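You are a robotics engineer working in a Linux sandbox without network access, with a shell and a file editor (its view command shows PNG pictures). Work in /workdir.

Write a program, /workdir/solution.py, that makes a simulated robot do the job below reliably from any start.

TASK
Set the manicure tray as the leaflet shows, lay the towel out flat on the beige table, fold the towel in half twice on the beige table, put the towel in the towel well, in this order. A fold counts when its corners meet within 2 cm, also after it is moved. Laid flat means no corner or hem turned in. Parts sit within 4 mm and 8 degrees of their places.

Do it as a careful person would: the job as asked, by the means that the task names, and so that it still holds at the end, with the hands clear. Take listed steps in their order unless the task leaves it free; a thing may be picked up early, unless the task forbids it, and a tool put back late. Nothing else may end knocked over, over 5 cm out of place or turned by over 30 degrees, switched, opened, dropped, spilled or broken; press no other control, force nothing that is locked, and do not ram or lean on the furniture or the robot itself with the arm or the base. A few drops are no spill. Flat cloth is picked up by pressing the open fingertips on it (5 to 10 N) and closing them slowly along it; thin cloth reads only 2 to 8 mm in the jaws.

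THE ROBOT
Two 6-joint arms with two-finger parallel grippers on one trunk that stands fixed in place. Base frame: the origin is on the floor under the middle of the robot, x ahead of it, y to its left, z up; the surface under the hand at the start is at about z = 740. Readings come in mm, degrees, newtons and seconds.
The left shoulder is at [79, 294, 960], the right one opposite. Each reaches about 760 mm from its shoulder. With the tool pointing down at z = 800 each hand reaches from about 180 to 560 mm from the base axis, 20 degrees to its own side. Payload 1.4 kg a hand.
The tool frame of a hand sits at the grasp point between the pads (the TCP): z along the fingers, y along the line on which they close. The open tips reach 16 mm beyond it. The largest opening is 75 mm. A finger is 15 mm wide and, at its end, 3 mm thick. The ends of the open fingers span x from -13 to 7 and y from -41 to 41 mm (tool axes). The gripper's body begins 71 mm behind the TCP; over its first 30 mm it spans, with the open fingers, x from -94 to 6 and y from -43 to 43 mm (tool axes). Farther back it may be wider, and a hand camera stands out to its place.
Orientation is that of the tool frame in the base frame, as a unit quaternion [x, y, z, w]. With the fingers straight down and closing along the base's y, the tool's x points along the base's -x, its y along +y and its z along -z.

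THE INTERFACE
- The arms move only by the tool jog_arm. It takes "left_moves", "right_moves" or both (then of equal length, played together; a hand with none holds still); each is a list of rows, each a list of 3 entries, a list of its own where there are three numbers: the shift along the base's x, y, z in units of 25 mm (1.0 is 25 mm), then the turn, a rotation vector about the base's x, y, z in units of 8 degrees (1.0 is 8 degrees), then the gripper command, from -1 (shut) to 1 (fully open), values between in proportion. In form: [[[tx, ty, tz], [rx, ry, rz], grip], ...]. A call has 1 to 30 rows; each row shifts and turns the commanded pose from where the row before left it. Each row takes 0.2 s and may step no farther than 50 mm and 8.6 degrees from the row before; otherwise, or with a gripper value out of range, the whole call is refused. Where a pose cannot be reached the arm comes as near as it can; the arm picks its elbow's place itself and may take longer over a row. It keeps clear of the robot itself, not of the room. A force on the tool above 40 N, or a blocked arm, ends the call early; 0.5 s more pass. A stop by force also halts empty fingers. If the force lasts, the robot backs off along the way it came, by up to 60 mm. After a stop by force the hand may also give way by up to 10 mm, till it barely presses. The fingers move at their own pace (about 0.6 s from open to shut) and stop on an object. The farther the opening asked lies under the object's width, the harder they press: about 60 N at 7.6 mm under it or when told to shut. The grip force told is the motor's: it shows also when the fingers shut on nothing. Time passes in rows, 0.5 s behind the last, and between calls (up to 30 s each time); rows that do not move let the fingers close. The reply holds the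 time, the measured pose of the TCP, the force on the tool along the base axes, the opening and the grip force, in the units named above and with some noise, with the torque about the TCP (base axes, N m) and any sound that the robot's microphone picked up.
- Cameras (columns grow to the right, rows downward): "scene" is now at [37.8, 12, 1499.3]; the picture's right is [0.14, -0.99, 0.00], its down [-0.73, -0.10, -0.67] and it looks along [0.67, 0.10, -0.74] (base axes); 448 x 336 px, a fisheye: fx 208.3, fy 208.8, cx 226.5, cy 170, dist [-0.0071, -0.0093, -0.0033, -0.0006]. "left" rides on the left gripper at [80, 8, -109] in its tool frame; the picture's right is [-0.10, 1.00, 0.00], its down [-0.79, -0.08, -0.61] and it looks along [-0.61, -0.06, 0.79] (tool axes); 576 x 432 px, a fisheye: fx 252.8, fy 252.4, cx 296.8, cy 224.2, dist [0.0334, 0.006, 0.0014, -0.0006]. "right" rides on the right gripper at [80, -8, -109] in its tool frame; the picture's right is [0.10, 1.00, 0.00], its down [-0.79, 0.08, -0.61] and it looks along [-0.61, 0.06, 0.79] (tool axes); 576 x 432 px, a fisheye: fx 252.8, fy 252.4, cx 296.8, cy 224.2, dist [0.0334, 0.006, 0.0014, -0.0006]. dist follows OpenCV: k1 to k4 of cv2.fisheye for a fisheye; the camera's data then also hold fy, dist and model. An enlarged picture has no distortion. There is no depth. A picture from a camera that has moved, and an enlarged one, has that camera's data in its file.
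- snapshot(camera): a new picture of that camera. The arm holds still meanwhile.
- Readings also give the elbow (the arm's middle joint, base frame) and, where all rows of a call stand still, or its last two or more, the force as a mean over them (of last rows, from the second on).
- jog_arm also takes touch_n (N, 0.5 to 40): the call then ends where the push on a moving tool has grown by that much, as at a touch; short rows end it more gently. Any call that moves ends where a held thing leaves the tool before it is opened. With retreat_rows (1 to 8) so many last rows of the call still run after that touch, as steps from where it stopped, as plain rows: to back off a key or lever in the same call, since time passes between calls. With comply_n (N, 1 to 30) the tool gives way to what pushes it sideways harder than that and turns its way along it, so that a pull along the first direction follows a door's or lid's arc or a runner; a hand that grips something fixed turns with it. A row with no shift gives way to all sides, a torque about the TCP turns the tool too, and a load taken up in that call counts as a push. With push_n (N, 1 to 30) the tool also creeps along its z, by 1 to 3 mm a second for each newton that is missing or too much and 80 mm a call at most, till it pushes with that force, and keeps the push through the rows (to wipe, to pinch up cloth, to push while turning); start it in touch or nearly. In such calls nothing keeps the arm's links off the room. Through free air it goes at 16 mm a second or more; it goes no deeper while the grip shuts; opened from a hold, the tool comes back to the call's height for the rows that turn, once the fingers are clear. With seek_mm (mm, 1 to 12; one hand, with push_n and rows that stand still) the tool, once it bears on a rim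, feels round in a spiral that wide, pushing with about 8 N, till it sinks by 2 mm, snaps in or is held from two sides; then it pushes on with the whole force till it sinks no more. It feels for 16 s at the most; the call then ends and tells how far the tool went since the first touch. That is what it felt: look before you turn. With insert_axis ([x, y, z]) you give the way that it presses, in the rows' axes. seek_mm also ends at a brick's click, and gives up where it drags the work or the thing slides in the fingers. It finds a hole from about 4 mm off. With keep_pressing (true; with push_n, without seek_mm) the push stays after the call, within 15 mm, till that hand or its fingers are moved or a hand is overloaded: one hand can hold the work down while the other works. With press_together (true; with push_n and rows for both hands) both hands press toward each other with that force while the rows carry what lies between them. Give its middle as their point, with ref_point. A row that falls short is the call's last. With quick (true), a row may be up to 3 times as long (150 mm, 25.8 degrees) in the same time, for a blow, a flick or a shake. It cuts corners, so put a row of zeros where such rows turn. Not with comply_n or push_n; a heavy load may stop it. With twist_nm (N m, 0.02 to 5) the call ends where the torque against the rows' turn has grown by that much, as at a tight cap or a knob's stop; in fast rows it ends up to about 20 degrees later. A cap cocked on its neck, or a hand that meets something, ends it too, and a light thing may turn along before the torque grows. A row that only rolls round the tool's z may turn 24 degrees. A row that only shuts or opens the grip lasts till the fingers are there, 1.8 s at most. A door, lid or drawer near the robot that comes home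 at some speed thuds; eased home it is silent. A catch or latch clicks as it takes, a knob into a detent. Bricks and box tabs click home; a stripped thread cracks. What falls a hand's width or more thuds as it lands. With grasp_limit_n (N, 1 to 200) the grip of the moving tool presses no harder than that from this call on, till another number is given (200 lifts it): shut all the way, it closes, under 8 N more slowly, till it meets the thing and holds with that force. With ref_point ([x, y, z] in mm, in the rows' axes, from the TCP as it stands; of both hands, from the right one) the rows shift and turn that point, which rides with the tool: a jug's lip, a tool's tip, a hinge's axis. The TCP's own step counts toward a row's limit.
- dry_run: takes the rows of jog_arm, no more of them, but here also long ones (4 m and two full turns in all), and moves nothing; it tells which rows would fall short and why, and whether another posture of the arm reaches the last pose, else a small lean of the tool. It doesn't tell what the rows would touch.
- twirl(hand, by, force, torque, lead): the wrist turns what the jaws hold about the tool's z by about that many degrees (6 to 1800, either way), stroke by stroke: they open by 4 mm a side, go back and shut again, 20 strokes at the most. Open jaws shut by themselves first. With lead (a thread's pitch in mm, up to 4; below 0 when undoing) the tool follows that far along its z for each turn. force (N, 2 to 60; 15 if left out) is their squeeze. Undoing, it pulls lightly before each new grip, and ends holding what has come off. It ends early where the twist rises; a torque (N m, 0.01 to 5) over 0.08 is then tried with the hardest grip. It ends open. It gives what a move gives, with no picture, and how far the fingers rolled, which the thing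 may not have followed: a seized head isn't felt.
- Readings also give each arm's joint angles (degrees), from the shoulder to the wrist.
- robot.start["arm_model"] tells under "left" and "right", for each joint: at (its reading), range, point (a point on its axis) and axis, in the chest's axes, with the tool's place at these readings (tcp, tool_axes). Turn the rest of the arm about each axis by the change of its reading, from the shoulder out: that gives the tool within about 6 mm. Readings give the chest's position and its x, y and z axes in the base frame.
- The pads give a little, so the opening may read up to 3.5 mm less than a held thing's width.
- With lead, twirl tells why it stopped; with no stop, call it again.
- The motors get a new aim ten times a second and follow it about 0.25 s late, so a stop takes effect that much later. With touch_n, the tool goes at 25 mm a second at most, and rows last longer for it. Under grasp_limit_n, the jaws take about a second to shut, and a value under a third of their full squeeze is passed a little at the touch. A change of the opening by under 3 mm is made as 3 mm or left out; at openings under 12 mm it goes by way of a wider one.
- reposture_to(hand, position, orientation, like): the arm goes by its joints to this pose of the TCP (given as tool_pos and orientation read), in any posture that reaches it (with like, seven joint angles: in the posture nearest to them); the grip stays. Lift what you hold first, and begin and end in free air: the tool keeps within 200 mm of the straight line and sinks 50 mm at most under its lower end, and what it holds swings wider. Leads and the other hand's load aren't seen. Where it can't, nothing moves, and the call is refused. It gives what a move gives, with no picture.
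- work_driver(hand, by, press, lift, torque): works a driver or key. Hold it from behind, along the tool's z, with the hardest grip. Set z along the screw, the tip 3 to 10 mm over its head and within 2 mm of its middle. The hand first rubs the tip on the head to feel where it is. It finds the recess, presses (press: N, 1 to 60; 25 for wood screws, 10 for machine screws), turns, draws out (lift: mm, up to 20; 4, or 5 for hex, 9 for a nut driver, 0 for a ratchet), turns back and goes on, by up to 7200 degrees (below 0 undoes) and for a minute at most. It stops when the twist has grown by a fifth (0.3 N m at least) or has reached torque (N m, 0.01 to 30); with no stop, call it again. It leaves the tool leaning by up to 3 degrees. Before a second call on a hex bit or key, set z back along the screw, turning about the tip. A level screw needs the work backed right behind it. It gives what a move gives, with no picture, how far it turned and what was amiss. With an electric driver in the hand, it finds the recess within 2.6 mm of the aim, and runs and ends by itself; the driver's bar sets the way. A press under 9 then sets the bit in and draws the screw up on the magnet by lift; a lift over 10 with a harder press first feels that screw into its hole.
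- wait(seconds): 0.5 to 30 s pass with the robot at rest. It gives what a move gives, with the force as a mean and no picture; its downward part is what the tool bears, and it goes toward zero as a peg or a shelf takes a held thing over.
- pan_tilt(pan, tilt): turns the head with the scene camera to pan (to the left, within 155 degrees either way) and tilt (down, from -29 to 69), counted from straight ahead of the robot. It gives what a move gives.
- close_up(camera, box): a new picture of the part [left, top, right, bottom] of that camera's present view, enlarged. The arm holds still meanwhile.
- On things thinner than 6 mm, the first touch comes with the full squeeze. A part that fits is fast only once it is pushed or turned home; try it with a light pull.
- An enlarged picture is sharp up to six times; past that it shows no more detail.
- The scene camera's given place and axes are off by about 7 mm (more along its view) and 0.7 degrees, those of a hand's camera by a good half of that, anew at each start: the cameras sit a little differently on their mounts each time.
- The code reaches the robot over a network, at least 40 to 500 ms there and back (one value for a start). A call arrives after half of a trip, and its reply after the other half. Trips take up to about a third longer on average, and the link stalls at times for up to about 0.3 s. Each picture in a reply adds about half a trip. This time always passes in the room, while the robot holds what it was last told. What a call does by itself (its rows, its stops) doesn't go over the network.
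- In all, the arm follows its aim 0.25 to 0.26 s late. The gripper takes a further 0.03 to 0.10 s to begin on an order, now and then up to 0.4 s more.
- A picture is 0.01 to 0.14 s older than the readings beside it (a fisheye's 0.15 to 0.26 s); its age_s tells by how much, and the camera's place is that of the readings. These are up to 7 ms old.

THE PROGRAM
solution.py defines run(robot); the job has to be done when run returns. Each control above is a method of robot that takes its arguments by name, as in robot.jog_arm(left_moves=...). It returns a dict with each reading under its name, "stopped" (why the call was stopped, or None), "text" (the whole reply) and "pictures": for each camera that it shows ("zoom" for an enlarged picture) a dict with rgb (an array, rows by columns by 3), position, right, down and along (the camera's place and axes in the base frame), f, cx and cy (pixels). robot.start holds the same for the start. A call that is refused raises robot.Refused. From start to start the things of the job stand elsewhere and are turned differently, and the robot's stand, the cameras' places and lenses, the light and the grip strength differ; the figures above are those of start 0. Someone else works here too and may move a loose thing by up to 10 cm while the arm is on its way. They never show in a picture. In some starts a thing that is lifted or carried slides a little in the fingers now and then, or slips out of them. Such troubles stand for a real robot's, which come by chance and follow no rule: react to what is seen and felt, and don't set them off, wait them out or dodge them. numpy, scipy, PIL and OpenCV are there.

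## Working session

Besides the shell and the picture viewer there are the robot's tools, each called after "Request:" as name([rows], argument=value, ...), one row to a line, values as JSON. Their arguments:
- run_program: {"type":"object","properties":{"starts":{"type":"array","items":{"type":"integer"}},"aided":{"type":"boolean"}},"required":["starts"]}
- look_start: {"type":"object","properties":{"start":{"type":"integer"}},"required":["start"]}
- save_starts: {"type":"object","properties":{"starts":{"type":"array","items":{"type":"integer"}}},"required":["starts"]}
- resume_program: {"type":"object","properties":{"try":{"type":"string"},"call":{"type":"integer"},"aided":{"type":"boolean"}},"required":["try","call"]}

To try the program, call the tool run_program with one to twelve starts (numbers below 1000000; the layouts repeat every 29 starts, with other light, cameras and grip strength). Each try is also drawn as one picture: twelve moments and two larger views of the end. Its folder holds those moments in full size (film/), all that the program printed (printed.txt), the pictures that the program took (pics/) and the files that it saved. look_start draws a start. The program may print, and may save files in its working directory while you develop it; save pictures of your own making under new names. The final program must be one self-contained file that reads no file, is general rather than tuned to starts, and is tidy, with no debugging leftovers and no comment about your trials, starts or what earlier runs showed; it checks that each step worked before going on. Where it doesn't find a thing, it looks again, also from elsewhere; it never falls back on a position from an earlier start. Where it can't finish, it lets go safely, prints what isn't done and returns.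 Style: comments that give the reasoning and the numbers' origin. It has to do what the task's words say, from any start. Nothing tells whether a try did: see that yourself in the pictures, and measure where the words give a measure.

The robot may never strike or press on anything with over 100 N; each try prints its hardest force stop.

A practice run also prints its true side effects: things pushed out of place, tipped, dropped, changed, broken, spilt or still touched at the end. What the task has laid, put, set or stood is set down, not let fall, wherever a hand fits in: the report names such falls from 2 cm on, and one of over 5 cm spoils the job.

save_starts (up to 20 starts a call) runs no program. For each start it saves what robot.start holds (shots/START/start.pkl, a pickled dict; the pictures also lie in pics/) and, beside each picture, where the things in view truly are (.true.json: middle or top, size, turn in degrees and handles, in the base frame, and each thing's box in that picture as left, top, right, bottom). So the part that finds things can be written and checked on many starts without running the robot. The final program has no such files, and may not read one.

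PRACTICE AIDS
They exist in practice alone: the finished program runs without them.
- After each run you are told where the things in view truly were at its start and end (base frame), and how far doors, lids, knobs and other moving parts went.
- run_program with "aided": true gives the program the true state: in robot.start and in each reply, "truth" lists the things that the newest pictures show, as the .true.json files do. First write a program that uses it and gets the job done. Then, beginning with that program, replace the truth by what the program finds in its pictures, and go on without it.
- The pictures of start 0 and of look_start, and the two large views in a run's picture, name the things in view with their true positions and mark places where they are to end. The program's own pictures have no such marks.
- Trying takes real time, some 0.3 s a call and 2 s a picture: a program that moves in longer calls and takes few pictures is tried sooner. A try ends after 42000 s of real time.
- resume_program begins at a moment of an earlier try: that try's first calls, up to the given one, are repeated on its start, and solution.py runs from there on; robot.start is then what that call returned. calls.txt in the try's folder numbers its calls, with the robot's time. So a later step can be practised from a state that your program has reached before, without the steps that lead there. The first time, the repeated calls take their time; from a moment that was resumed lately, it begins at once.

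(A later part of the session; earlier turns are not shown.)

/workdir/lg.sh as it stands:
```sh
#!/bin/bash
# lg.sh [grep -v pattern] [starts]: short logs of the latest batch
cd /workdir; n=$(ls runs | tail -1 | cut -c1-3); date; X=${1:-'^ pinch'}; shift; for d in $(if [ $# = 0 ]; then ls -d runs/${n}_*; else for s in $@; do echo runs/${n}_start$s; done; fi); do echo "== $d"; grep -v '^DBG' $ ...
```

Request:
run_program(starts=[0,1,3,5,7,10,13,16,19,20,25,27], aided=true)

```text
start 0: the program ran to its end; ended at 976 s after 923 calls; force stops 0; side effects: none; picture: runs/050_start0/film.png
truly, at the start (base frame, mm): manicure tray middle [425.0, 16.0, 752.0], turned -89.0 degrees; hand lotion bottle middle [605.0, -326.0, 768.0], turned -117.0 degrees; cleanser bottle middle [430.0, -504.0, 782.0], turned 74.0 degrees; shine block middle [542.0, -382.0, 782.0], turned 152.0 degrees; salon file middle [522.0, -215.0, 805.0], turned -90.0 degrees; soaking cup middle [308.0, -430.0, 761.0], turned -95.0 degrees; cuticle cream jar middle [244.0, -225.0, 766.0], turned -176.0 degrees; dappen pot middle [470.0, -406.0, 758.0], turned 161.0 degrees; cuticle pusher middle [375.0, -295.0, 806.0], turned -90.0 degrees; towel middle [410.0, 228.0, 764.0], its own corners [[500.0, 294.0, 744.0], [417.0, 238.0, 743.0], [254.0, 177.0, 750.0], [454.0, 303.0, 762.0]], 28% lying open; beige table top [627.0, -390.0, 740.0], turned -90.0 degrees; towel well top [363.0, 15.0, 746.0], turned -89.0 degrees; manicure board middle [410.0, -255.0, 754.0], turned -90.0 degrees
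truly, at the end (base frame, mm): manicure tray middle [426.0, 16.0, 752.0], turned -89.0 degrees; hand lotion bottle middle [546.0, 99.0, 795.0], turned 180.0 degrees; cleanser bottle middle [547.0, 35.0, 788.0], turned 164.0 degrees; shine block middle [548.0, -21.0, 788.0], turned 94.0 degrees; salon file middle [511.0, -185.0, 770.0], turned 101.0 degrees; soaking cup middle [484.0, 92.0, 767.0], turned -155.0 degrees; cuticle cream jar middle [369.0, 69.0, 768.0], turned 17.0 degrees; dappen pot middle [470.0, -406.0, 758.0], turned 161.0 degrees; cuticle pusher middle [374.0, -295.0, 806.0], turned -90.0 degrees; towel middle [410.0, 228.0, 764.0], its own corners [[500.0, 294.0, 744.0], [417.0, 238.0, 743.0], [254.0, 177.0, 750.0], [454.0, 303.0, 762.0]], 28% lying open; beige table top [627.0, -390.0, 740.0], turned -90.0 degrees; towel well top [364.0, 15.0, 746.0], turned -89.0 degrees

start 1: the program ran to its end; ended at 878 s after 774 calls; force stops 0; side effects: set dappen on the floor; picture: runs/050_start1/film.png
truly, at the start (base frame, mm): manicure tray middle [385.0, -49.0, 752.0], turned -91.0 degrees; hand lotion bottle middle [468.0, -427.0, 758.0], turned 4.0 degrees; cleanser bottle middle [348.0, -471.0, 782.0], turned -127.0 degrees; shine block middle [304.0, -408.0, 782.0], turned -79.0 degrees; salon file middle [524.0, -246.0, 805.0], turned -88.0 degrees; soaking cup middle [529.0, -316.0, 769.0], turned 127.0 degrees; cuticle cream jar middle [515.0, -491.0, 762.0], turned 22.0 degrees; dappen pot middle [458.0, -296.0, 766.0], turned -3.0 degrees; cuticle pusher middle [379.0, -332.0, 806.0], turned -88.0 degrees; towel middle [475.0, 195.0, 764.0], its own corners [[572.0, 256.0, 744.0], [485.0, 208.0, 743.0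], [319.0, 156.0, 749.0], [517.0, 267.0, 763.0]], 25% lying open; beige table top [627.0, -440.0, 740.0], turned -90.0 degrees; towel well top [324.0, -47.0, 746.0], turned -91.0 degrees; manicure board middle [413.0, -290.0, 754.0], turned -88.0 degrees
truly, at the end (base frame, mm): manicure tray middle [384.0, -46.0, 752.0], turned -92.0 degrees; hand lotion bottle middle [509.0, 31.0, 795.0], turned 164.0 degrees; cleanser bottle middle [506.0, -34.0, 788.0], turned -9.0 degrees; shine block middle [505.0, -89.0, 788.0], turned 86.0 degrees; salon file middle [501.0, -141.0, 801.0], turned 88.0 degrees; soaking cup middle [214.0, -409.0, 763.0], turned 128.0 degrees; cuticle cream jar middle [515.0, -491.0, 762.0], turned 22.0 degrees; dappen pot middle [143.0, -1084.0, 14.0], turned -100.0 degrees; cuticle pusher middle [523.0, -268.0, 746.0], turned 34.0 degrees; towel middle [475.0, 195.0, 764.0], its own corners [[572.0, 256.0, 744.0], [485.0, 208.0, 743.0], [319.0, 156.0, 749.0], [517.0, 267.0, 763.0]], 25% lying open; beige table top [627.0, -440.0, 740.0], turned -90.0 degrees; towel well top [322.0, -44.0, 746.0], turned -92.0 degrees

start 3: the program ran to its end; ended at 588 s after 609 calls; force stops 0; side effects: none; picture: runs/050_start3/film.png
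truly, at the start (base frame, mm): manicure tray middle [488.0, -43.0, 752.0], turned -84.0 degrees; hand lotion bottle middle [423.0, -278.0, 797.0], turned 151.0 degrees; cleanser bottle middle [356.0, -348.0, 790.0], turned -85.0 degrees; shine block middle [517.0, -322.0, 790.0], turned -95.0 degrees; salon file middle [573.0, -265.0, 805.0], turned -90.0 degrees; soaking cup middle [524.0, -560.0, 761.0], turned -2.0 degrees; cuticle cream jar middle [588.0, -424.0, 762.0], turned 129.0 degrees; dappen pot middle [270.0, -370.0, 754.0], turned 82.0 degrees; cuticle pusher middle [425.0, -345.0, 806.0], turned -90.0 degrees; towel middle [472.0, 150.0, 766.0], its own corners [[540.0, 233.0, 743.0], [466.0, 158.0, 743.0], [331.0, 70.0, 764.0], [493.0, 233.0, 763.0]], 26% lying open; beige table top [677.0, -440.0, 740.0], turned -90.0 degrees; towel well top [427.0, -49.0, 746.0], turned -84.0 degrees; manicure board middle [460.0, -305.0, 754.0], turned -90.0 degrees
truly, at the end (base frame, mm): manicure tray middle [488.0, -43.0, 752.0], turned -84.0 degrees; hand lotion bottle middle [600.0, 50.0, 795.0], turned -115.0 degrees; cleanser bottle middle [607.0, -14.0, 788.0], turned -97.0 degrees; shine block middle [613.0, -69.0, 788.0], turned -85.0 degrees; salon file middle [623.0, -121.0, 801.0], turned -84.0 degrees; soaking cup middle [539.0, 37.0, 767.0], turned 32.0 degrees; cuticle cream jar middle [547.0, -28.0, 768.0], turned 178.0 degrees; dappen pot middle [552.0, -83.0, 764.0], turned -66.0 degrees; cuticle pusher middle [425.0, -345.0, 806.0], turned -90.0 degrees; towel middle [472.0, 150.0, 766.0], its own corners [[540.0, 233.0, 743.0], [466.0, 158.0, 743.0], [331.0, 70.0, 764.0], [493.0, 233.0, 763.0]], 26% lying open; beige table top [677.0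, -440.0, 740.0], turned -90.0 degrees; towel well top [426.0, -50.0, 746.0], turned -84.0 degrees

start 5: the program ran to its end; ended at 637 s after 699 calls; force stops 0; side effects: none; picture: runs/050_start5/film.png
truly, at the start (base frame, mm): manicure tray middle [424.0, -66.0, 752.0], turned 158.0 degrees; hand lotion bottle middle [599.0, -324.0, 789.0], turned -165.0 degrees; cleanser bottle middle [351.0, -320.0, 790.0], turned 54.0 degrees; shine block middle [454.0, -308.0, 790.0], turned 57.0 degrees; salon file middle [505.0, -312.0, 805.0], turned -90.0 degrees; soaking cup middle [295.0, -590.0, 761.0], turned 169.0 degrees; cuticle cream jar middle [403.0, -465.0, 760.0], turned 0.0 degrees; dappen pot middle [583.0, -477.0, 758.0], turned -157.0 degrees; cuticle pusher middle [357.0, -392.0, 806.0], turned -90.0 degrees; towel middle [467.0, 153.0, 764.0], its own corners [[565.0, 207.0, 745.0], [471.0, 163.0, 743.0], [314.0, 137.0, 744.0], [520.0, 223.0, 757.0]], 25% lying open; beige table top [627.0, -490.0, 740.0], turned -90.0 degrees; towel well top [447.0, -9.0, 746.0], turned 158.0 degrees; manicure board middle [392.0, -352.0, 754.0], turned -90.0 degrees
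truly, at the end (base frame, mm): manicure tray middle [424.0, -66.0, 752.0], turned 158.0 degrees; hand lotion bottle middle [452.0, -211.0, 795.0], turned -172.0 degrees; cleanser bottle middle [394.0, -187.0, 788.0], turned 106.0 degrees; shine block middle [342.0, -165.0, 788.0], turned 68.0 degrees; salon file middle [293.0, -145.0, 801.0], turned -22.0 degrees; soaking cup middle [471.0, -152.0, 767.0], turned -64.0 degrees; cuticle cream jar middle [409.0, -126.0, 768.0], turned 100.0 degrees; dappen pot middle [358.0, -104.0, 764.0], turned 105.0 degrees; cuticle pusher middle [314.0, -87.0, 802.0], turned -142.0 degrees; towel middle [467.0, 153.0, 764.0], its own corners [[565.0, 207.0, 745.0], [471.0, 163.0, 743.0], [314.0, 137.0, 744.0], [520.0, 223.0, 757.0]], 25% lying open; beige table top [627.0, -490.0, 740.0], turned -90.0 degrees; towel well top [447.0, -9.0, 746.0], turned 158.0 degrees

start 7: the program ran to its end; ended at 889 s after 652 calls; force stops 0; side effects: none; picture: runs/050_start7/film.png
truly, at the start (base frame, mm): manicure tray middle [424.0, 35.0, 752.0], turned -157.0 degrees; hand lotion bottle middle [531.0, -418.0, 789.0], turned 126.0 degrees; cleanser bottle middle [388.0, -378.0, 755.0], turned 1.0 degrees; shine block middle [341.0, -256.0, 790.0], turned 56.0 degrees; salon file middle [523.0, -215.0, 805.0], turned -90.0 degrees; soaking cup middle [272.0, -341.0, 766.0], turned -170.0 degrees; cuticle cream jar middle [461.0, -367.0, 762.0], turned -144.0 degrees; dappen pot middle [293.0, -261.0, 766.0], turned -168.0 degrees; cuticle pusher middle [375.0, -295.0, 806.0], turned -90.0 degrees; towel middle [515.0, 238.0, 768.0], its own corners [[599.0, 310.0, 744.0], [519.0, 248.0, 743.0],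 [372.0, 165.0, 763.0], [547.0, 315.0, 751.0]], 23% lying open; beige table top [627.0, -390.0, 740.0], turned -90.0 degrees; towel well top [400.0, 92.0, 746.0], turned -157.0 degrees; manicure board middle [410.0, -255.0, 754.0], turned -90.0 degrees
truly, at the end (base frame, mm): manicure tray middle [424.0, 35.0, 752.0], turned -157.0 degrees; hand lotion bottle middle [547.0, -47.0, 795.0], turned 134.0 degrees; cleanser bottle middle [487.0, -70.0, 788.0], turned 40.0 degrees; shine block middle [435.0, -92.0, 788.0], turned -67.0 degrees; salon file middle [389.0, -113.0, 801.0], turned -157.0 degrees; soaking cup middle [517.0, 8.0, 767.0], turned -115.0 degrees; cuticle cream jar middle [456.0, -17.0, 768.0], turned 179.0 degrees; dappen pot middle [404.0, -38.0, 764.0], turned -86.0 degrees; cuticle pusher middle [375.0, -295.0, 806.0], turned -90.0 degrees; towel middle [515.0, 238.0, 768.0], its own corners [[599.0, 310.0, 744.0], [519.0, 248.0, 743.0], [372.0, 165.0, 763.0], [547.0, 315.0, 751.0]], 23% lying open; beige table top [627.0, -390.0, 740.0], turned -90.0 degrees; towel well top [399.0, 92.0, 746.0], turned -157.0 degrees

start 10: the program ran to its end; ended at 814 s after 846 calls; force stops 0; side effects: none; picture: runs/050_start10/film.png
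truly, at the start (base frame, mm): manicure tray middle [421.0, -88.0, 752.0], turned -79.0 degrees; hand lotion bottle middle [588.0, -526.0, 789.0], turned -62.0 degrees; cleanser bottle middle [578.0, -263.0, 755.0], turned -74.0 degrees; shine block middle [342.0, -317.0, 790.0], turned -7.0 degrees; salon file middle [496.0, -290.0, 805.0], turned -83.0 degrees; soaking cup middle [285.0, -442.0, 766.0], turned 34.0 degrees; cuticle cream jar middle [556.0, -364.0, 767.0], turned -107.0 degrees; dappen pot middle [487.0, -487.0, 758.0], turned 48.0 degrees; cuticle pusher middle [358.0, -386.0, 806.0], turned -83.0 degrees; towel middle [487.0, 195.0, 761.0], its own corners [[583.0, 252.0, 746.0], [495.0, 203.0, 742.0], [325.0, 166.0, 751.0], [539.0, 282.0, 748.0]], 32% lying open; beige table top [627.0, -490.0, 740.0], turned -90.0 degrees; towel well top [360.0, -100.0, 746.0], turned -79.0 degrees; manicure board middle [388.0, -342.0, 754.0], turned -83.0 degrees
truly, at the end (base frame, mm): manicure tray middle [421.0, -88.0, 752.0], turned -79.0 degrees; hand lotion bottle middle [524.0, 16.0, 795.0], turned 25.0 degrees; cleanser bottle middle [537.0, -48.0, 788.0], turned 116.0 degrees; shine block middle [548.0, -101.0, 788.0], turned 11.0 degrees; salon file middle [558.0, -154.0, 801.0], turned -81.0 degrees; soaking cup middle [465.0, -3.0, 767.0], turned 116.0 degrees; cuticle cream jar middle [478.0, -67.0, 768.0], turned -44.0 degrees; dappen pot middle [488.0, -121.0, 764.0], turned 120.0 degrees; cuticle pusher middle [358.0, -386.0, 806.0], turned -83.0 degrees; towel middle [487.0, 195.0, 761.0], its own corners [[583.0, 252.0, 746.0], [495.0, 203.0, 742.0], [325.0, 166.0, 751.0], [539.0, 282.0, 748.0]], 32% lying open; beige table top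 [627.0, -490.0, 740.0], turned -90.0 degrees; towel well top [360.0, -100.0, 746.0], turned -79.0 degrees

start 13: the program ran to its end; ended at 814 s after 704 calls; force stops 0; side effects: none; picture: runs/050_start13/film.png
truly, at the start (base frame, mm): manicure tray middle [429.0, -88.0, 752.0], turned 179.0 degrees; hand lotion bottle middle [619.0, -229.0, 789.0], turned 171.0 degrees; cleanser bottle middle [653.0, -424.0, 782.0], turned 52.0 degrees; shine block middle [709.0, -484.0, 782.0], turned 43.0 degrees; salon file middle [573.0, -315.0, 805.0], turned -90.0 degrees; soaking cup middle [492.0, -391.0, 769.0], turned -89.0 degrees; cuticle cream jar middle [293.0, -311.0, 766.0], turned -96.0 degrees; dappen pot middle [472.0, -488.0, 758.0], turned -34.0 degrees; cuticle pusher middle [425.0, -395.0, 806.0], turned -90.0 degrees; towel middle [480.0, 211.0, 762.0], its own corners [[578.0, 265.0, 745.0], [489.0, 219.0, 743.0], [322.0, 187.0, 769.0], [538.0, 294.0, 750.0]], 31% lying open; beige table top [677.0, -490.0, 740.0], turned -90.0 degrees; towel well top [430.0, -26.0, 746.0], turned 179.0 degrees; manicure board middle [460.0, -355.0, 754.0], turned -90.0 degrees
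truly, at the end (base frame, mm): manicure tray middle [429.0, -88.0, 752.0], turned 179.0 degrees; hand lotion bottle middle [509.0, -211.0, 795.0], turned -162.0 degrees; cleanser bottle middle [445.0, -211.0, 788.0], turned 50.0 degrees; shine block middle [389.0, -209.0, 788.0], turned 88.0 degrees; salon file middle [429.0, -27.0, 748.0], turned 45.0 degrees; soaking cup middle [492.0, -391.0, 769.0], turned -89.0 degrees; cuticle cream jar middle [293.0, -311.0, 766.0], turned -96.0 degrees; dappen pot middle [472.0, -488.0, 758.0], turned -34.0 degrees; cuticle pusher middle [425.0, -395.0, 806.0], turned -90.0 degrees; towel middle [480.0, 211.0, 762.0], its own corners [[578.0, 265.0, 745.0], [489.0, 219.0, 743.0], [322.0, 187.0, 769.0], [538.0, 294.0, 750.0]], 31% lying open; beige table top [677.0, -490.0, 740.0], turned -90.0 degrees; towel well top [430.0, -26.0, 746.0], turned 179.0 degrees

start 16: the program ran to its end; ended at 815 s after 740 calls; force stops 0; side effects: none; picture: runs/050_start16/film.png
truly, at the start (base frame, mm): manicure tray middle [414.0, -6.0, 752.0], turned -79.0 degrees; hand lotion bottle middle [270.0, -291.0, 797.0], turned 104.0 degrees; cleanser bottle middle [592.0, -247.0, 755.0], turned -90.0 degrees; shine block middle [439.0, -470.0, 782.0], turned 2.0 degrees; salon file middle [512.0, -210.0, 805.0], turned -90.0 degrees; soaking cup middle [504.0, -409.0, 761.0], turned 66.0 degrees; cuticle cream jar middle [289.0, -209.0, 770.0], turned -90.0 degrees; dappen pot middle [585.0, -328.0, 758.0], turned -136.0 degrees; cuticle pusher middle [365.0, -291.0, 806.0], turned -90.0 degrees; towel middle [384.0, 307.0, 763.0], its own corners [[495.0, 340.0, 745.0], [401.0, 313.0, 743.0], [221.0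, 313.0, 751.0], [448.0, 366.0, 752.0]], 28% lying open; beige table top [627.0, -390.0, 740.0], turned -90.0 degrees; towel well top [353.0, -18.0, 746.0], turned -79.0 degrees; manicure board middle [400.0, -251.0, 754.0], turned -90.0 degrees
truly, at the end (base frame, mm): manicure tray middle [414.0, -6.0, 752.0], turned -79.0 degrees; hand lotion bottle middle [516.0, 98.0, 795.0], turned 86.0 degrees; cleanser bottle middle [530.0, 35.0, 788.0], turned 11.0 degrees; shine block middle [540.0, -20.0, 788.0], turned 13.0 degrees; salon file middle [549.0, -71.0, 801.0], turned -79.0 degrees; soaking cup middle [456.0, 80.0, 767.0], turned 93.0 degrees; cuticle cream jar middle [470.0, 15.0, 768.0], turned -92.0 degrees; dappen pot middle [481.0, -40.0, 764.0], turned -75.0 degrees; cuticle pusher middle [365.0, -291.0, 806.0], turned -90.0 degrees; towel middle [384.0, 307.0, 763.0], its own corners [[495.0, 340.0, 745.0], [401.0, 313.0, 743.0], [221.0, 313.0, 751.0], [448.0, 366.0, 752.0]], 28% lying open; beige table top [627.0, -390.0, 740.0], turned -90.0 degrees; towel well top [353.0, -18.0, 746.0], turned -79.0 degrees

start 19: the program ran to its end; ended at 824 s after 571 calls; force stops 0; side effects: none; picture: runs/050_start19/film.png
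truly, at the start (base frame, mm): manicure tray middle [430.0, -27.0, 752.0], turned -97.0 degrees; hand lotion bottle middle [353.0, -473.0, 789.0], turned -71.0 degrees; cleanser bottle middle [503.0, -442.0, 782.0], turned 173.0 degrees; shine block middle [339.0, -259.0, 790.0], turned 156.0 degrees; salon file middle [523.0, -215.0, 805.0], turned -90.0 degrees; soaking cup middle [265.0, -266.0, 769.0], turned -77.0 degrees; cuticle cream jar middle [468.0, -218.0, 770.0], turned -88.0 degrees; dappen pot middle [557.0, -302.0, 766.0], turned -144.0 degrees; cuticle pusher middle [375.0, -295.0, 806.0], turned -90.0 degrees; towel middle [460.0, 303.0, 762.0], its own corners [[560.0, 357.0, 744.0], [469.0, 311.0, 743.0], [300.0, 265.0, 758.0], [513.0, 375.0, 754.0]], 29% lying open; beige table top [627.0, -390.0, 740.0], turned -90.0 degrees; towel well top [368.0, -19.0, 746.0], turned -97.0 degrees; manicure board middle [410.0, -255.0, 754.0], turned -90.0 degrees
truly, at the end (base frame, mm): manicure tray middle [430.0, -27.0, 752.0], turned -97.0 degrees; hand lotion bottle middle [561.0, 38.0, 795.0], turned -64.0 degrees; cleanser bottle middle [553.0, -25.0, 788.0], turned -105.0 degrees; shine block middle [546.0, -81.0, 788.0], turned 173.0 degrees; salon file middle [539.0, -131.0, 801.0], turned -98.0 degrees; soaking cup middle [498.0, 41.0, 767.0], turned -174.0 degrees; cuticle cream jar middle [490.0, -25.0, 768.0], turned -34.0 degrees; dappen pot middle [484.0, -81.0, 764.0], turned -106.0 degrees; cuticle pusher middle [375.0, -295.0, 806.0], turned -90.0 degrees; towel middle [460.0, 303.0, 762.0], its own corners [[560.0, 357.0, 744.0], [469.0, 311.0, 743.0], [300.0, 265.0, 758.0], [513.0, 375.0, 754.0]], 29% lying open; beige table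 top [627.0, -390.0, 740.0], turned -90.0 degrees; towel well top [368.0, -19.0, 746.0], turned -97.0 degrees

start 20: the program ran to its end; ended at 821 s after 841 calls; force stops 0; side effects: none; picture: runs/050_start20/film.png
truly, at the start (base frame, mm): manicure tray middle [403.0, -81.0, 752.0], turned -90.0 degrees; hand lotion bottle middle [260.0, -513.0, 789.0], turned -160.0 degrees; cleanser bottle middle [472.0, -444.0, 782.0], turned 25.0 degrees; shine block middle [578.0, -254.0, 752.0], turned -91.0 degrees; salon file middle [480.0, -262.0, 805.0], turned -93.0 degrees; soaking cup middle [233.0, -302.0, 769.0], turned 103.0 degrees; cuticle cream jar middle [334.0, -239.0, 770.0], turned 161.0 degrees; dappen pot middle [407.0, -491.0, 758.0], turned 145.0 degrees; cuticle pusher middle [328.0, -334.0, 806.0], turned -93.0 degrees; towel middle [388.0, 264.0, 763.0], its own corners [[501.0, 276.0, 743.0], [397.0, 267.0, 742.0], [236.0, 285.0, 750.0], [458.0, 327.0, 747.0]], 31% lying open; beige table top [577.0, -440.0, 740.0], turned -90.0 degrees; towel well top [341.0, -80.0, 746.0], turned -90.0 degrees; manicure board middle [365.0, -296.0, 754.0], turned -93.0 degrees
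truly, at the end (base frame, mm): manicure tray middle [403.0, -80.0, 752.0], turned -90.0 degrees; hand lotion bottle middle [525.0, 1.0, 795.0], turned -115.0 degrees; cleanser bottle middle [526.0, -63.0, 788.0], turned 115.0 degrees; shine block middle [525.0, -116.0, 789.0], turned 0.0 degrees; salon file middle [526.0, -149.0, 809.0], turned -90.0 degrees; soaking cup middle [464.0, -6.0, 767.0], turned -150.0 degrees; cuticle cream jar middle [463.0, -71.0, 768.0], turned 146.0 degrees; dappen pot middle [463.0, -127.0, 764.0], turned -171.0 degrees; cuticle pusher middle [328.0, -334.0, 806.0], turned -93.0 degrees; towel middle [388.0, 264.0, 763.0], its own corners [[501.0, 276.0, 743.0], [397.0, 267.0, 742.0], [236.0, 285.0, 750.0], [458.0, 327.0, 747.0]], 31% lying open; beige table top [577.0, -440.0, 740.0], turned -90.0 degrees; towel well top [341.0, -80.0, 746.0], turned -90.0 degrees

start 25: the program ran to its end; ended at 813 s after 649 calls; force stops 0; side effects: none; picture: runs/050_start25/film.png
truly, at the start (base frame, mm): manicure tray middle [508.0, -10.0, 752.0], turned -1.0 degrees; hand lotion bottle middle [351.0, -535.0, 789.0], turned 96.0 degrees; cleanser bottle middle [530.0, -276.0, 790.0], turned 29.0 degrees; shine block middle [528.0, -445.0, 752.0], turned 0.0 degrees; salon file middle [573.0, -265.0, 805.0], turned -90.0 degrees; soaking cup middle [312.0, -436.0, 761.0], turned -35.0 degrees; cuticle cream jar middle [379.0, -240.0, 770.0], turned 88.0 degrees; dappen pot middle [612.0, -430.0, 758.0], turned -22.0 degrees; cuticle pusher middle [425.0, -345.0, 806.0], turned -90.0 degrees; towel middle [517.0, 248.0, 763.0], its own corners [[613.0, 309.0, 744.0], [527.0, 258.0, 743.0], [357.0,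 207.0, 747.0], [568.0, 321.0, 763.0]], 29% lying open; beige table top [678.0, -440.0, 740.0], turned -90.0 degrees; towel well top [507.0, -72.0, 746.0], turned -1.0 degrees; manicure board middle [460.0, -305.0, 754.0], turned -90.0 degrees
truly, at the end (base frame, mm): manicure tray middle [508.0, -10.0, 752.0], turned -1.0 degrees; hand lotion bottle middle [429.0, 113.0, 795.0], turned -132.0 degrees; cleanser bottle middle [494.0, 112.0, 788.0], turned 116.0 degrees; shine block middle [549.0, 110.0, 788.0], turned 89.0 degrees; salon file middle [598.0, 176.0, 757.0], turned 3.0 degrees; soaking cup middle [312.0, -436.0, 761.0], turned -35.0 degrees; cuticle cream jar middle [379.0, -240.0, 770.0], turned 88.0 degrees; dappen pot middle [612.0, -430.0, 758.0], turned -22.0 degrees; cuticle pusher middle [425.0, -345.0, 806.0], turned -90.0 degrees; towel middle [517.0, 249.0, 762.0], its own corners [[614.0, 309.0, 744.0], [527.0, 258.0, 743.0], [356.0, 206.0, 746.0], [568.0, 322.0, 757.0]], 29% lying open; beige table top [678.0, -440.0, 740.0], turned -90.0 degrees; towel well top [507.0, -72.0, 746.0], turned -1.0 degrees

start 27: the program ran to its end; ended at 966 s after 968 calls; force stops 0; side effects: none; picture: runs/050_start27/film.png
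truly, at the start (base frame, mm): manicure tray middle [474.0, 87.0, 752.0], turned 167.0 degrees; hand lotion bottle middle [510.0, -317.0, 789.0], turned -122.0 degrees; cleanser bottle middle [662.0, -239.0, 773.0], turned 134.0 degrees; shine block middle [542.0, -227.0, 790.0], turned -79.0 degrees; salon file middle [573.0, -165.0, 805.0], turned -90.0 degrees; soaking cup middle [495.0, -163.0, 769.0], turned 79.0 degrees; cuticle cream jar middle [469.0, -470.0, 762.0], turned -138.0 degrees; dappen pot middle [322.0, -364.0, 758.0], turned -81.0 degrees; cuticle pusher middle [425.0, -245.0, 806.0], turned -90.0 degrees; towel middle [535.0, 285.0, 766.0], its own corners [[618.0, 357.0, 744.0], [541.0, 293.0, 743.0], [395.0, 209.0, 754.0], [563.0, 351.0, 743.0]], 26% lying open; beige table top [677.0, -340.0, 740.0], turned -90.0 degrees; towel well top [488.0, 148.0, 746.0], turned 167.0 degrees; manicure board middle [460.0, -205.0, 754.0], turned -90.0 degrees
truly, at the end (base frame, mm): manicure tray middle [474.0, 87.0, 752.0], turned 167.0 degrees; hand lotion bottle middle [528.0, -50.0, 795.0], turned -90.0 degrees; cleanser bottle middle [574.0, 149.0, 761.0], turned 174.0 degrees; shine block middle [411.0, -23.0, 788.0], turned -12.0 degrees; salon file middle [359.0, -15.0, 801.0], turned -13.0 degrees; soaking cup middle [535.0, 13.0, 767.0], turned 37.0 degrees; cuticle cream jar middle [470.0, 27.0, 768.0], turned -45.0 degrees; dappen pot middle [322.0, -364.0, 758.0], turned -81.0 degrees; cuticle pusher middle [425.0, -245.0, 806.0], turned -90.0 degrees; towel middle [535.0, 285.0, 766.0], its own corners [[618.0, 357.0, 744.0], [541.0, 293.0, 743.0], [395.0, 209.0, 754.0], [563.0, 351.0, 743.0]], 26% lying open; beige table top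 [677.0, -340.0, 740.0], turned -90.0 degrees; towel well top [488.0, 148.0, 746.0], turned 167.0 degrees
```

```bash
cd /workdir && W=130 ./lg.sh '^  (look|grip|tray)|^  lower True|^  in' 0 1 3 5 7
```

```text
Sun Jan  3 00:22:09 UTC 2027
== runs/050_start0
lotion t 24 right cost 57 lean 105 width 37/55 STOP90
  rise [-3.  -0.2  8.1]
lotion t 88 right cost 29 lean 62 width 37/55 
Tray: the hand cannot get at the lotion
lotion t 105 right cost 46 lean -45 width 37/55 STOP0
  rise [-1.2 -0.9 11.2]
lotion t 168 right cost 22 lean 42 width 37/55 
  rise [-4.7 -3.5 10.1]
cleanser t 222 right cost 14 lean 42 width 31/49 
  rise [-2.6  2.5 10.6]
block t 281 right cost 15 lean 30 width 25/43 
  rise [-1.8  0.2 10.7]
  lower False [3.1 0.5 4.3] [-3. -0.  6.]
  lower False [ 8.5  1.6 10.7] [ 1. -1.  8.]
  held op 20.2 foot [ 14.   -0.5 -14.3] turn [ 0.4 19.4 -0. ] 
  lower False [1.8 1.8 6.2] [-1. -2.  8.]
file t 384 right cost 12 lean 30 width 4/34 
  rise [-0.9  0.1 11.5]
  held op 3.0 foot [-39.7   2.3  14.5] turn [ -0.8 -27.2   2. ] 
Tray: a pose on the way is out of reach
 found file [14,-2,-19] tilt 103/114 q 0.47
cup t 482 right cost 13 lean 30 width 49/67 
  rise [-2.   1.7 13.6]
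jar t 540 left cost 41 lean -15 width 42/60 
  rise [-0.7  3.6  8.1]
  held op 40.2 foot [-11.2   0.5  -4.4] turn [  0.1 -17.5   0. ] 
  lower False [-1.2 -0.3 10.1] [-3.  2.  9.]
  lower False [ 1.6 -2.3 10.2] [-8.  7.  8.]
  lower False [-2.7  0.  11.4] [-3.  0. 10.]
  lower False [-1.8 -1.7 10. ] [-6.  4.  9.]
  lower False [ 1.3 -4.3  6.9] [-6.  3.  8.]
  lower False [-0.8 -1.  13.1] [-7.  6.  9.]
  lower False [-0.9 -2.4 11.1] [-6.  4. 10.]
  lower False [-1.5 -0.2 11.1] [-3. -1. 11.]
  lower False [ 1.6 -3.2 11. ] [-4.  2.  9.]
  lower False [-2.9 -1.8  4.2] [-4.  5.  6.]
Tray: the jar does not go down into its place
  lower False [-1.9 -1.5  9.9] [-3.  2.  9.]
  lower False [ 0.7 -1.9  9.6] [-9.  7.  7.]
  lower False [-1.5 -1.  11.9] [-3. -3. 10.]
  lower False [-1.5 -1.  10.2] [-3.  3.  8.]
  lower False [ 1.  -1.9 13.1] [-9.  7.  9.]
  lower False [-2.2 -1.6  7.8] [-3.  2.  6.]
  lower False [-0.9 -2.5 11.1] [-4.  4. 10.]
  lower False [-1.5 -1.1 11.7] [-10.   7.  10.]
  lower False [ 0.6 -1.7 11.6] [-1.  0.  8.]
  lower False [-1.2  1.5  5. ] [-2.  3.  8.]
CAP
PARTS t 975 [('file',[-41.0,-112.0,-31.0],114),('jar',[-116.0,45.0,0.0],0),('pot',[-26.0,-377.0,-6.0],0),('pusher',[-119.0,-215.0,
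== runs/050_start1
 found jar [4,0,-1] tilt 0/0 q 0.36
lotion t 28 right cost 52 lean 105 width 37/55 STOP90
  rise [-2.5 -0.3 10.7]
  held op 34.1 foot [ 2.   1.2 11.5] turn [-0.3 -0.8  0.3] 
lotion t 95 right cost 28 lean 62 width 37/55 
Tray: the hand cannot get at the lotion
lotion t 116 right cost 58 lean -55 width 37/55 STOP0
  rise [-0.8 -0.2 10.9]
lotion t 182 right cost 14 lean 30 width 37/55 
  rise [-1.2 -3.4 12.7]
  held op 34.1 foot [ 4.7 -0.2  1.9] turn [-0.1  2.9  0.1] 
cleanser t 245 right cost 8 lean 30 width 31/49 
  rise [-1.2  1.4 12.9]
block t 308 right cost 8 lean 15 width 25/43 
  rise [-0.2 -0.6 16.1]
  lower False [ 0.  13.   5.6] [0. 4. 8.]
  held op 20.7 foot [13.4  0.9 -4.6] turn [-0.7 11.8 -0.3] 
  lower False [-1.1  5.4  4.6] [-2.  1.  7.]
  held op 20.7 foot [ 12.7  -0.7 -21.9] turn [ 0.5 25.2  0. ] 
  lower False [0.1 2.9 7.6] [ 0. -0.  8.]
  held op 20.7 foot [ 2.9 -0.  -0.2] turn [ 0.1  1.6 -0. ] 
  lower False [0.7 2.8 7.3] [-2. -1.  8.]
file t 441 right cost 11 lean 15 width 4/34 
  rise [-0.9  0.3 11.5]
  lower False [14.8 -7.4 15.6] [ 2. -2. 10.]
  held op 6.6 foot [-1.8 -1.5  1.7] turn [ 0.5 -1.8  0. ] 
  lower False [16.3 -2.8 14.4] [ 6.  2. 13.]
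  lower False [13.8  2.2 15. ] [ 5.  1. 13.]
  lower False [ 7.5  4.  13.2] [-2. -2.  9.]
  lower False [ 9.8  5.  11.6] [ 6.  5. 13.]
  lower False [ 3.8 -4.2 12. ] [ 4.  0. 12.]
  lower False [ 7.5  0.3 10.8] [ 6.  5. 16.]
  lower False [ 4.1  0.9 13.2] [7. 3. 7.]
  held op 3.5 foot [-15.6   1.   15.8] turn [ 1.  -5.1 -0.8] 
Tray: a pose on the way is out of reach
Tray: the board is not in view
Tray: the board is not in view
Tray: the board is not in view
Tray: the board is not in view
Tray: the board is not in view
Tray: the board is not in view
Tray: the board is not in view
 found file [-4,1,2] tilt 86/85 q 0.50
 found cup [-7,4,-1] tilt 83/90 q 0.33
 found pot [535,768,747] tilt 102/87 q 0.19
 found pusher [-3,1,0] tilt 90/90 q 0.54
 found pot [249,1128,747] tilt 90/87 q 0.22
file t 685 right cost 116 lean 90 width 16/34 STOP90
  rise [-0.7 -0.2 11.6]
Tray: the board is not in view
Tray: the board is not in view
 found pot [541,764,742] tilt 102/87 q 0.17
 found pot [293,1108,763] tilt 98/87 q 0.19
file t 792 right cost 81 lean 75 width 16/34 
  rise [-0.3 -0.9 12.9]
  lower False [0.4 1.8 5.8] [-0.  0.  8.]
  lower False [2.5 1.6 6.4] [-3. -1.  6.]
CAP
PARTS t 877 [('cup',[-231.0,-438.0,-4.0],90),('jar',[73.0,-453.0,-6.0],0),('pot',[-295.0,-991.0,-750.0],87),('pusher',[83.0,-126.0
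== runs/050_start3
lotion t 24 right cost 13 lean 42 width 37/55 
  rise [-4.  -0.7 10.9]
cleanser t 91 right cost 13 lean 42 width 31/49 
  rise [-1.4  0.7 12.6]
block t 154 right cost 25 lean 30 width 25/43 
  rise [-3.3 -0.9 12.1]
Tray: the block cannot be set down as it is held
block t 219 right cost 32 lean 42 width 25/43 
  rise [-1.8 -2.2 11.4]
  lower False [1.8 1.3 4.8] [1. 1. 7.]
file t 281 right cost 37 lean 30 width 16/34 
  rise [-1.2 -0.6 11.6]
  held op 15.4 foot [-2.8  0.5 -0.5] turn [ 0.2 -1.6 -0.2] 
  held op 15.4 foot [ 1.7  1.3 -2. ] turn [-0.6  1.8  0.4] 
cup t 333 right cost 13 lean 30 width 49/67 
  rise [-3.8  2.9  6.8]
jar t 393 right cost 19 lean 41 width 42/60 
  rise [-3.3  1.5  9.9]
pot t 451 right cost 54 lean -105 width 31/49 STOP90
  rise [ 1.3 -0.3 14.9]
pot t 508 right cost 76 lean -45 width 31/49 
  rise [-3.3 -0.9 10.8]
Tray: the tray is not in view
Tray: the tray is not in view
Tray: the tray is not in view
Tray: the tray is not in view
Tray: the tray is not in view
Tray: the tray is not in view
Tray: the tray is not in view
Tray: the tray is not in view
Tray: the tray is not in view
Tray: the tray is not in view
Tray: the tray is not in view
Tray: the tray is not in view
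Tray: the tray is not in view
Tray: the tray is not in view
Tray: the tray is not in view
Tray: the tray is not in view
Tray: the tray is not in view
Tray: the tray is not in view
Tray: the tray is not in view
Tray: the tray is not in view
Tray: the tray is not in view
Tray: the tray is not in view
Tray: the tray is not in view
Tray: the tray is not in view
Tray: the tray is not in view
Tray: the tray is not in view
Tray: the tray is not in view
Tray: the tray is not in view
Tray: the tray is not in view
Tray: the tray is not in view
Tray: the tray is not in view
left ['pusher']
PARTS t 567 [('file',[4.0,-1.0,0.0],5),('pusher',[-142.0,-208.0,4.0],0)]
== runs/050_start5
lotion t 24 right cost 5 lean 30 width 37/55 
  rise [-7.3 -0.8  6.1]
  lower False [-1.8 -1.   6.5] [-1.  1. 12.]
cleanser t 95 right cost 9 lean 30 width 31/49 
Tray: the cleanser looks different from each side
cleanser t 117 right cost 12 lean 0 width 31/49 
  rise [ 0.8  0.6 14.8]
block t 165 right cost 15 lean 30 width 25/43 
  rise [-2.8  1.  12.1]
  held op 19.9 foot [-3.   0.   0.8] turn [ 0.4 -1.2 -0. ] 
  lower False [12.7 -3.5  9.4] [ 2. -2. 10.]
  held op 19.9 foot [ 16.   -0.4 -17.4] turn [ 0.4 22.6 -0. ] 
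  STOP the arm stopped: row 4 (row 4: the arm would meet the robot's body; short by 5.0 mm and 0.0 degrees) [('left',[-1.0,-45.0,5
Tray: the arm stopped: row 4 (row 4: the arm would meet the robot's body; short by 5.0 mm and 0.0 degrees)
 found block [381,-50,-5] tilt 16/0 q 0.17
 found block [1,0,0] tilt 1/0 q 0.65
  head {'lot': 0.28,'cle': 0.58}
file t 262 right cost 10 lean 15 width 4/34 
  rise [ 0.1  0.5 11.1]
cup t 314 right cost 10 lean 15 width 49/67 
  rise [-3.   3.5 12.1]
  held op 47.9 foot [0. 0. 0.] turn [0. 0. 0.] SAME
jar t 371 right cost 39 lean 52 width 42/60 
  rise [-2.4  4.9 11.7]
pot t 429 right cost 26 lean -15 width 31/49 
  rise [ 2.   0.8 16.5]
pusher t 495 right cost 6 lean 15 width 12/30 
Tray: the pusher looks different from each side
pusher t 515 right cost 10 lean 15 width 12/30 
Tray: the pusher looks different from each side
pusher t 536 right cost 13 lean -0 width 12/30 
Tray: the pusher looks different from each side
pusher t 559 right cost 8 lean 15 width 12/30 
Tray: the pusher looks different from each side
pusher t 580 right cost 15 lean 30 width 12/30 
  rise [-0.6  0.2 14.7]
  held op 11.0 foot [ 2.4  0.2 -3.1] turn [ 0.2  3.1 -0.1] 
  head {'lot': 0.47,'cle': 0.57,'blo': 0.59,'fil': 0.51,'cup': 0.81,'jar': 0.36,'pot': 0.68,'pus': 0.34}
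left []
PARTS t 633 OK
== runs/050_start7
lotion t 35 right cost 7 lean 15 width 37/55 
  rise [-3.4  0.6  7.9]
cleanser t 107 right cost 32 lean 62 width 31/49 
  rise [-0.9  0.6 11.2]
block t 190 right cost 9 lean 30 width 25/43 
  rise [-1.7 -2.4 13.4]
  held op 20.3 foot [-0.2  0.1  3.6] turn [ 0.1 -1.   0.1] 
  lower False [2.  2.1 4.5] [-0.  0.  7.]
  lower False [10.6  5.2  8.8] [ 1. -0.  7.]
  held op 20.3 foot [ 18.6  -0.2 -20. ] turn [ 0.3 24.5  0.3] 
  lower False [3.1 4.5 5.2] [-0. -2.  7.]
  lower False [3.2 1.5 5.3] [ 0. -0.  7.]
  held op 20.3 foot [-0.   0.5 -2.5] turn [0.4 1.8 0.6] 
  lower False [2.9 1.5 5.5] [1. 0. 7.]
  held op 20.3 foot [ 0.3  0.2 -2.6] turn [0.5 2.1 0.5] 
  lower False [2.6 3.  8. ] [1. 1. 7.]
  held op 20.3 foot [ 0.5  0.2 -2.8] turn [0.5 2.4 0.4] 
  lower False [3.  3.1 6.5] [ 1. -2.  9.]
  held op 20.3 foot [-0.   0.2 -3. ] turn [0.6 2.5 0.4] 
  lower False [2.9 4.5 8.2] [1. 1. 8.]
  held op 20.3 foot [  9.4  -1.2 -20.4] turn [-2.3 13.1 -1.6] 
  STOP the arm stopped: row 1 (row 1: joint 4 at its end (1 is at the shoulder); short by 3.0 mm and 2.0 degrees) [('left',[0.0,-4
Tray: the arm stopped: row 1 (row 1: joint 4 at its end (1 is at the shoulder); short by 3.0 mm and 2.0 degrees)
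block t 434 left cost 65 lean -45 width 25/43 
  rise [-0.9  0.6 13.2]
file t 511 right cost 11 lean 15 width 4/34 
  rise [-0.8  0.4 11.6]
  lower False [-2.3 -1.1  5.5] [-0. -1. 11.]
cup t 596 right cost 15 lean 42 width 49/67 
  rise [-2.8  0.  14.1]
jar t 677 right cost 19 lean 42 width 42/60 
  rise [-3.9  1.1 11.3]
  lower False [-1.9 -0.4  5.7] [-1.  0.  9.]
pot t 773 right cost 25 lean -15 width 31/49 
Tray: the pot looks different from each side
pot t 809 right cost 27 lean 0 width 31/49 
  rise [-1.3 -0.9 14.8]
CAP
PARTS t 887 [('block',[-2.0,0.0,-0.0],180),('pusher',[10.0,-238.0,4.0],0)]
```

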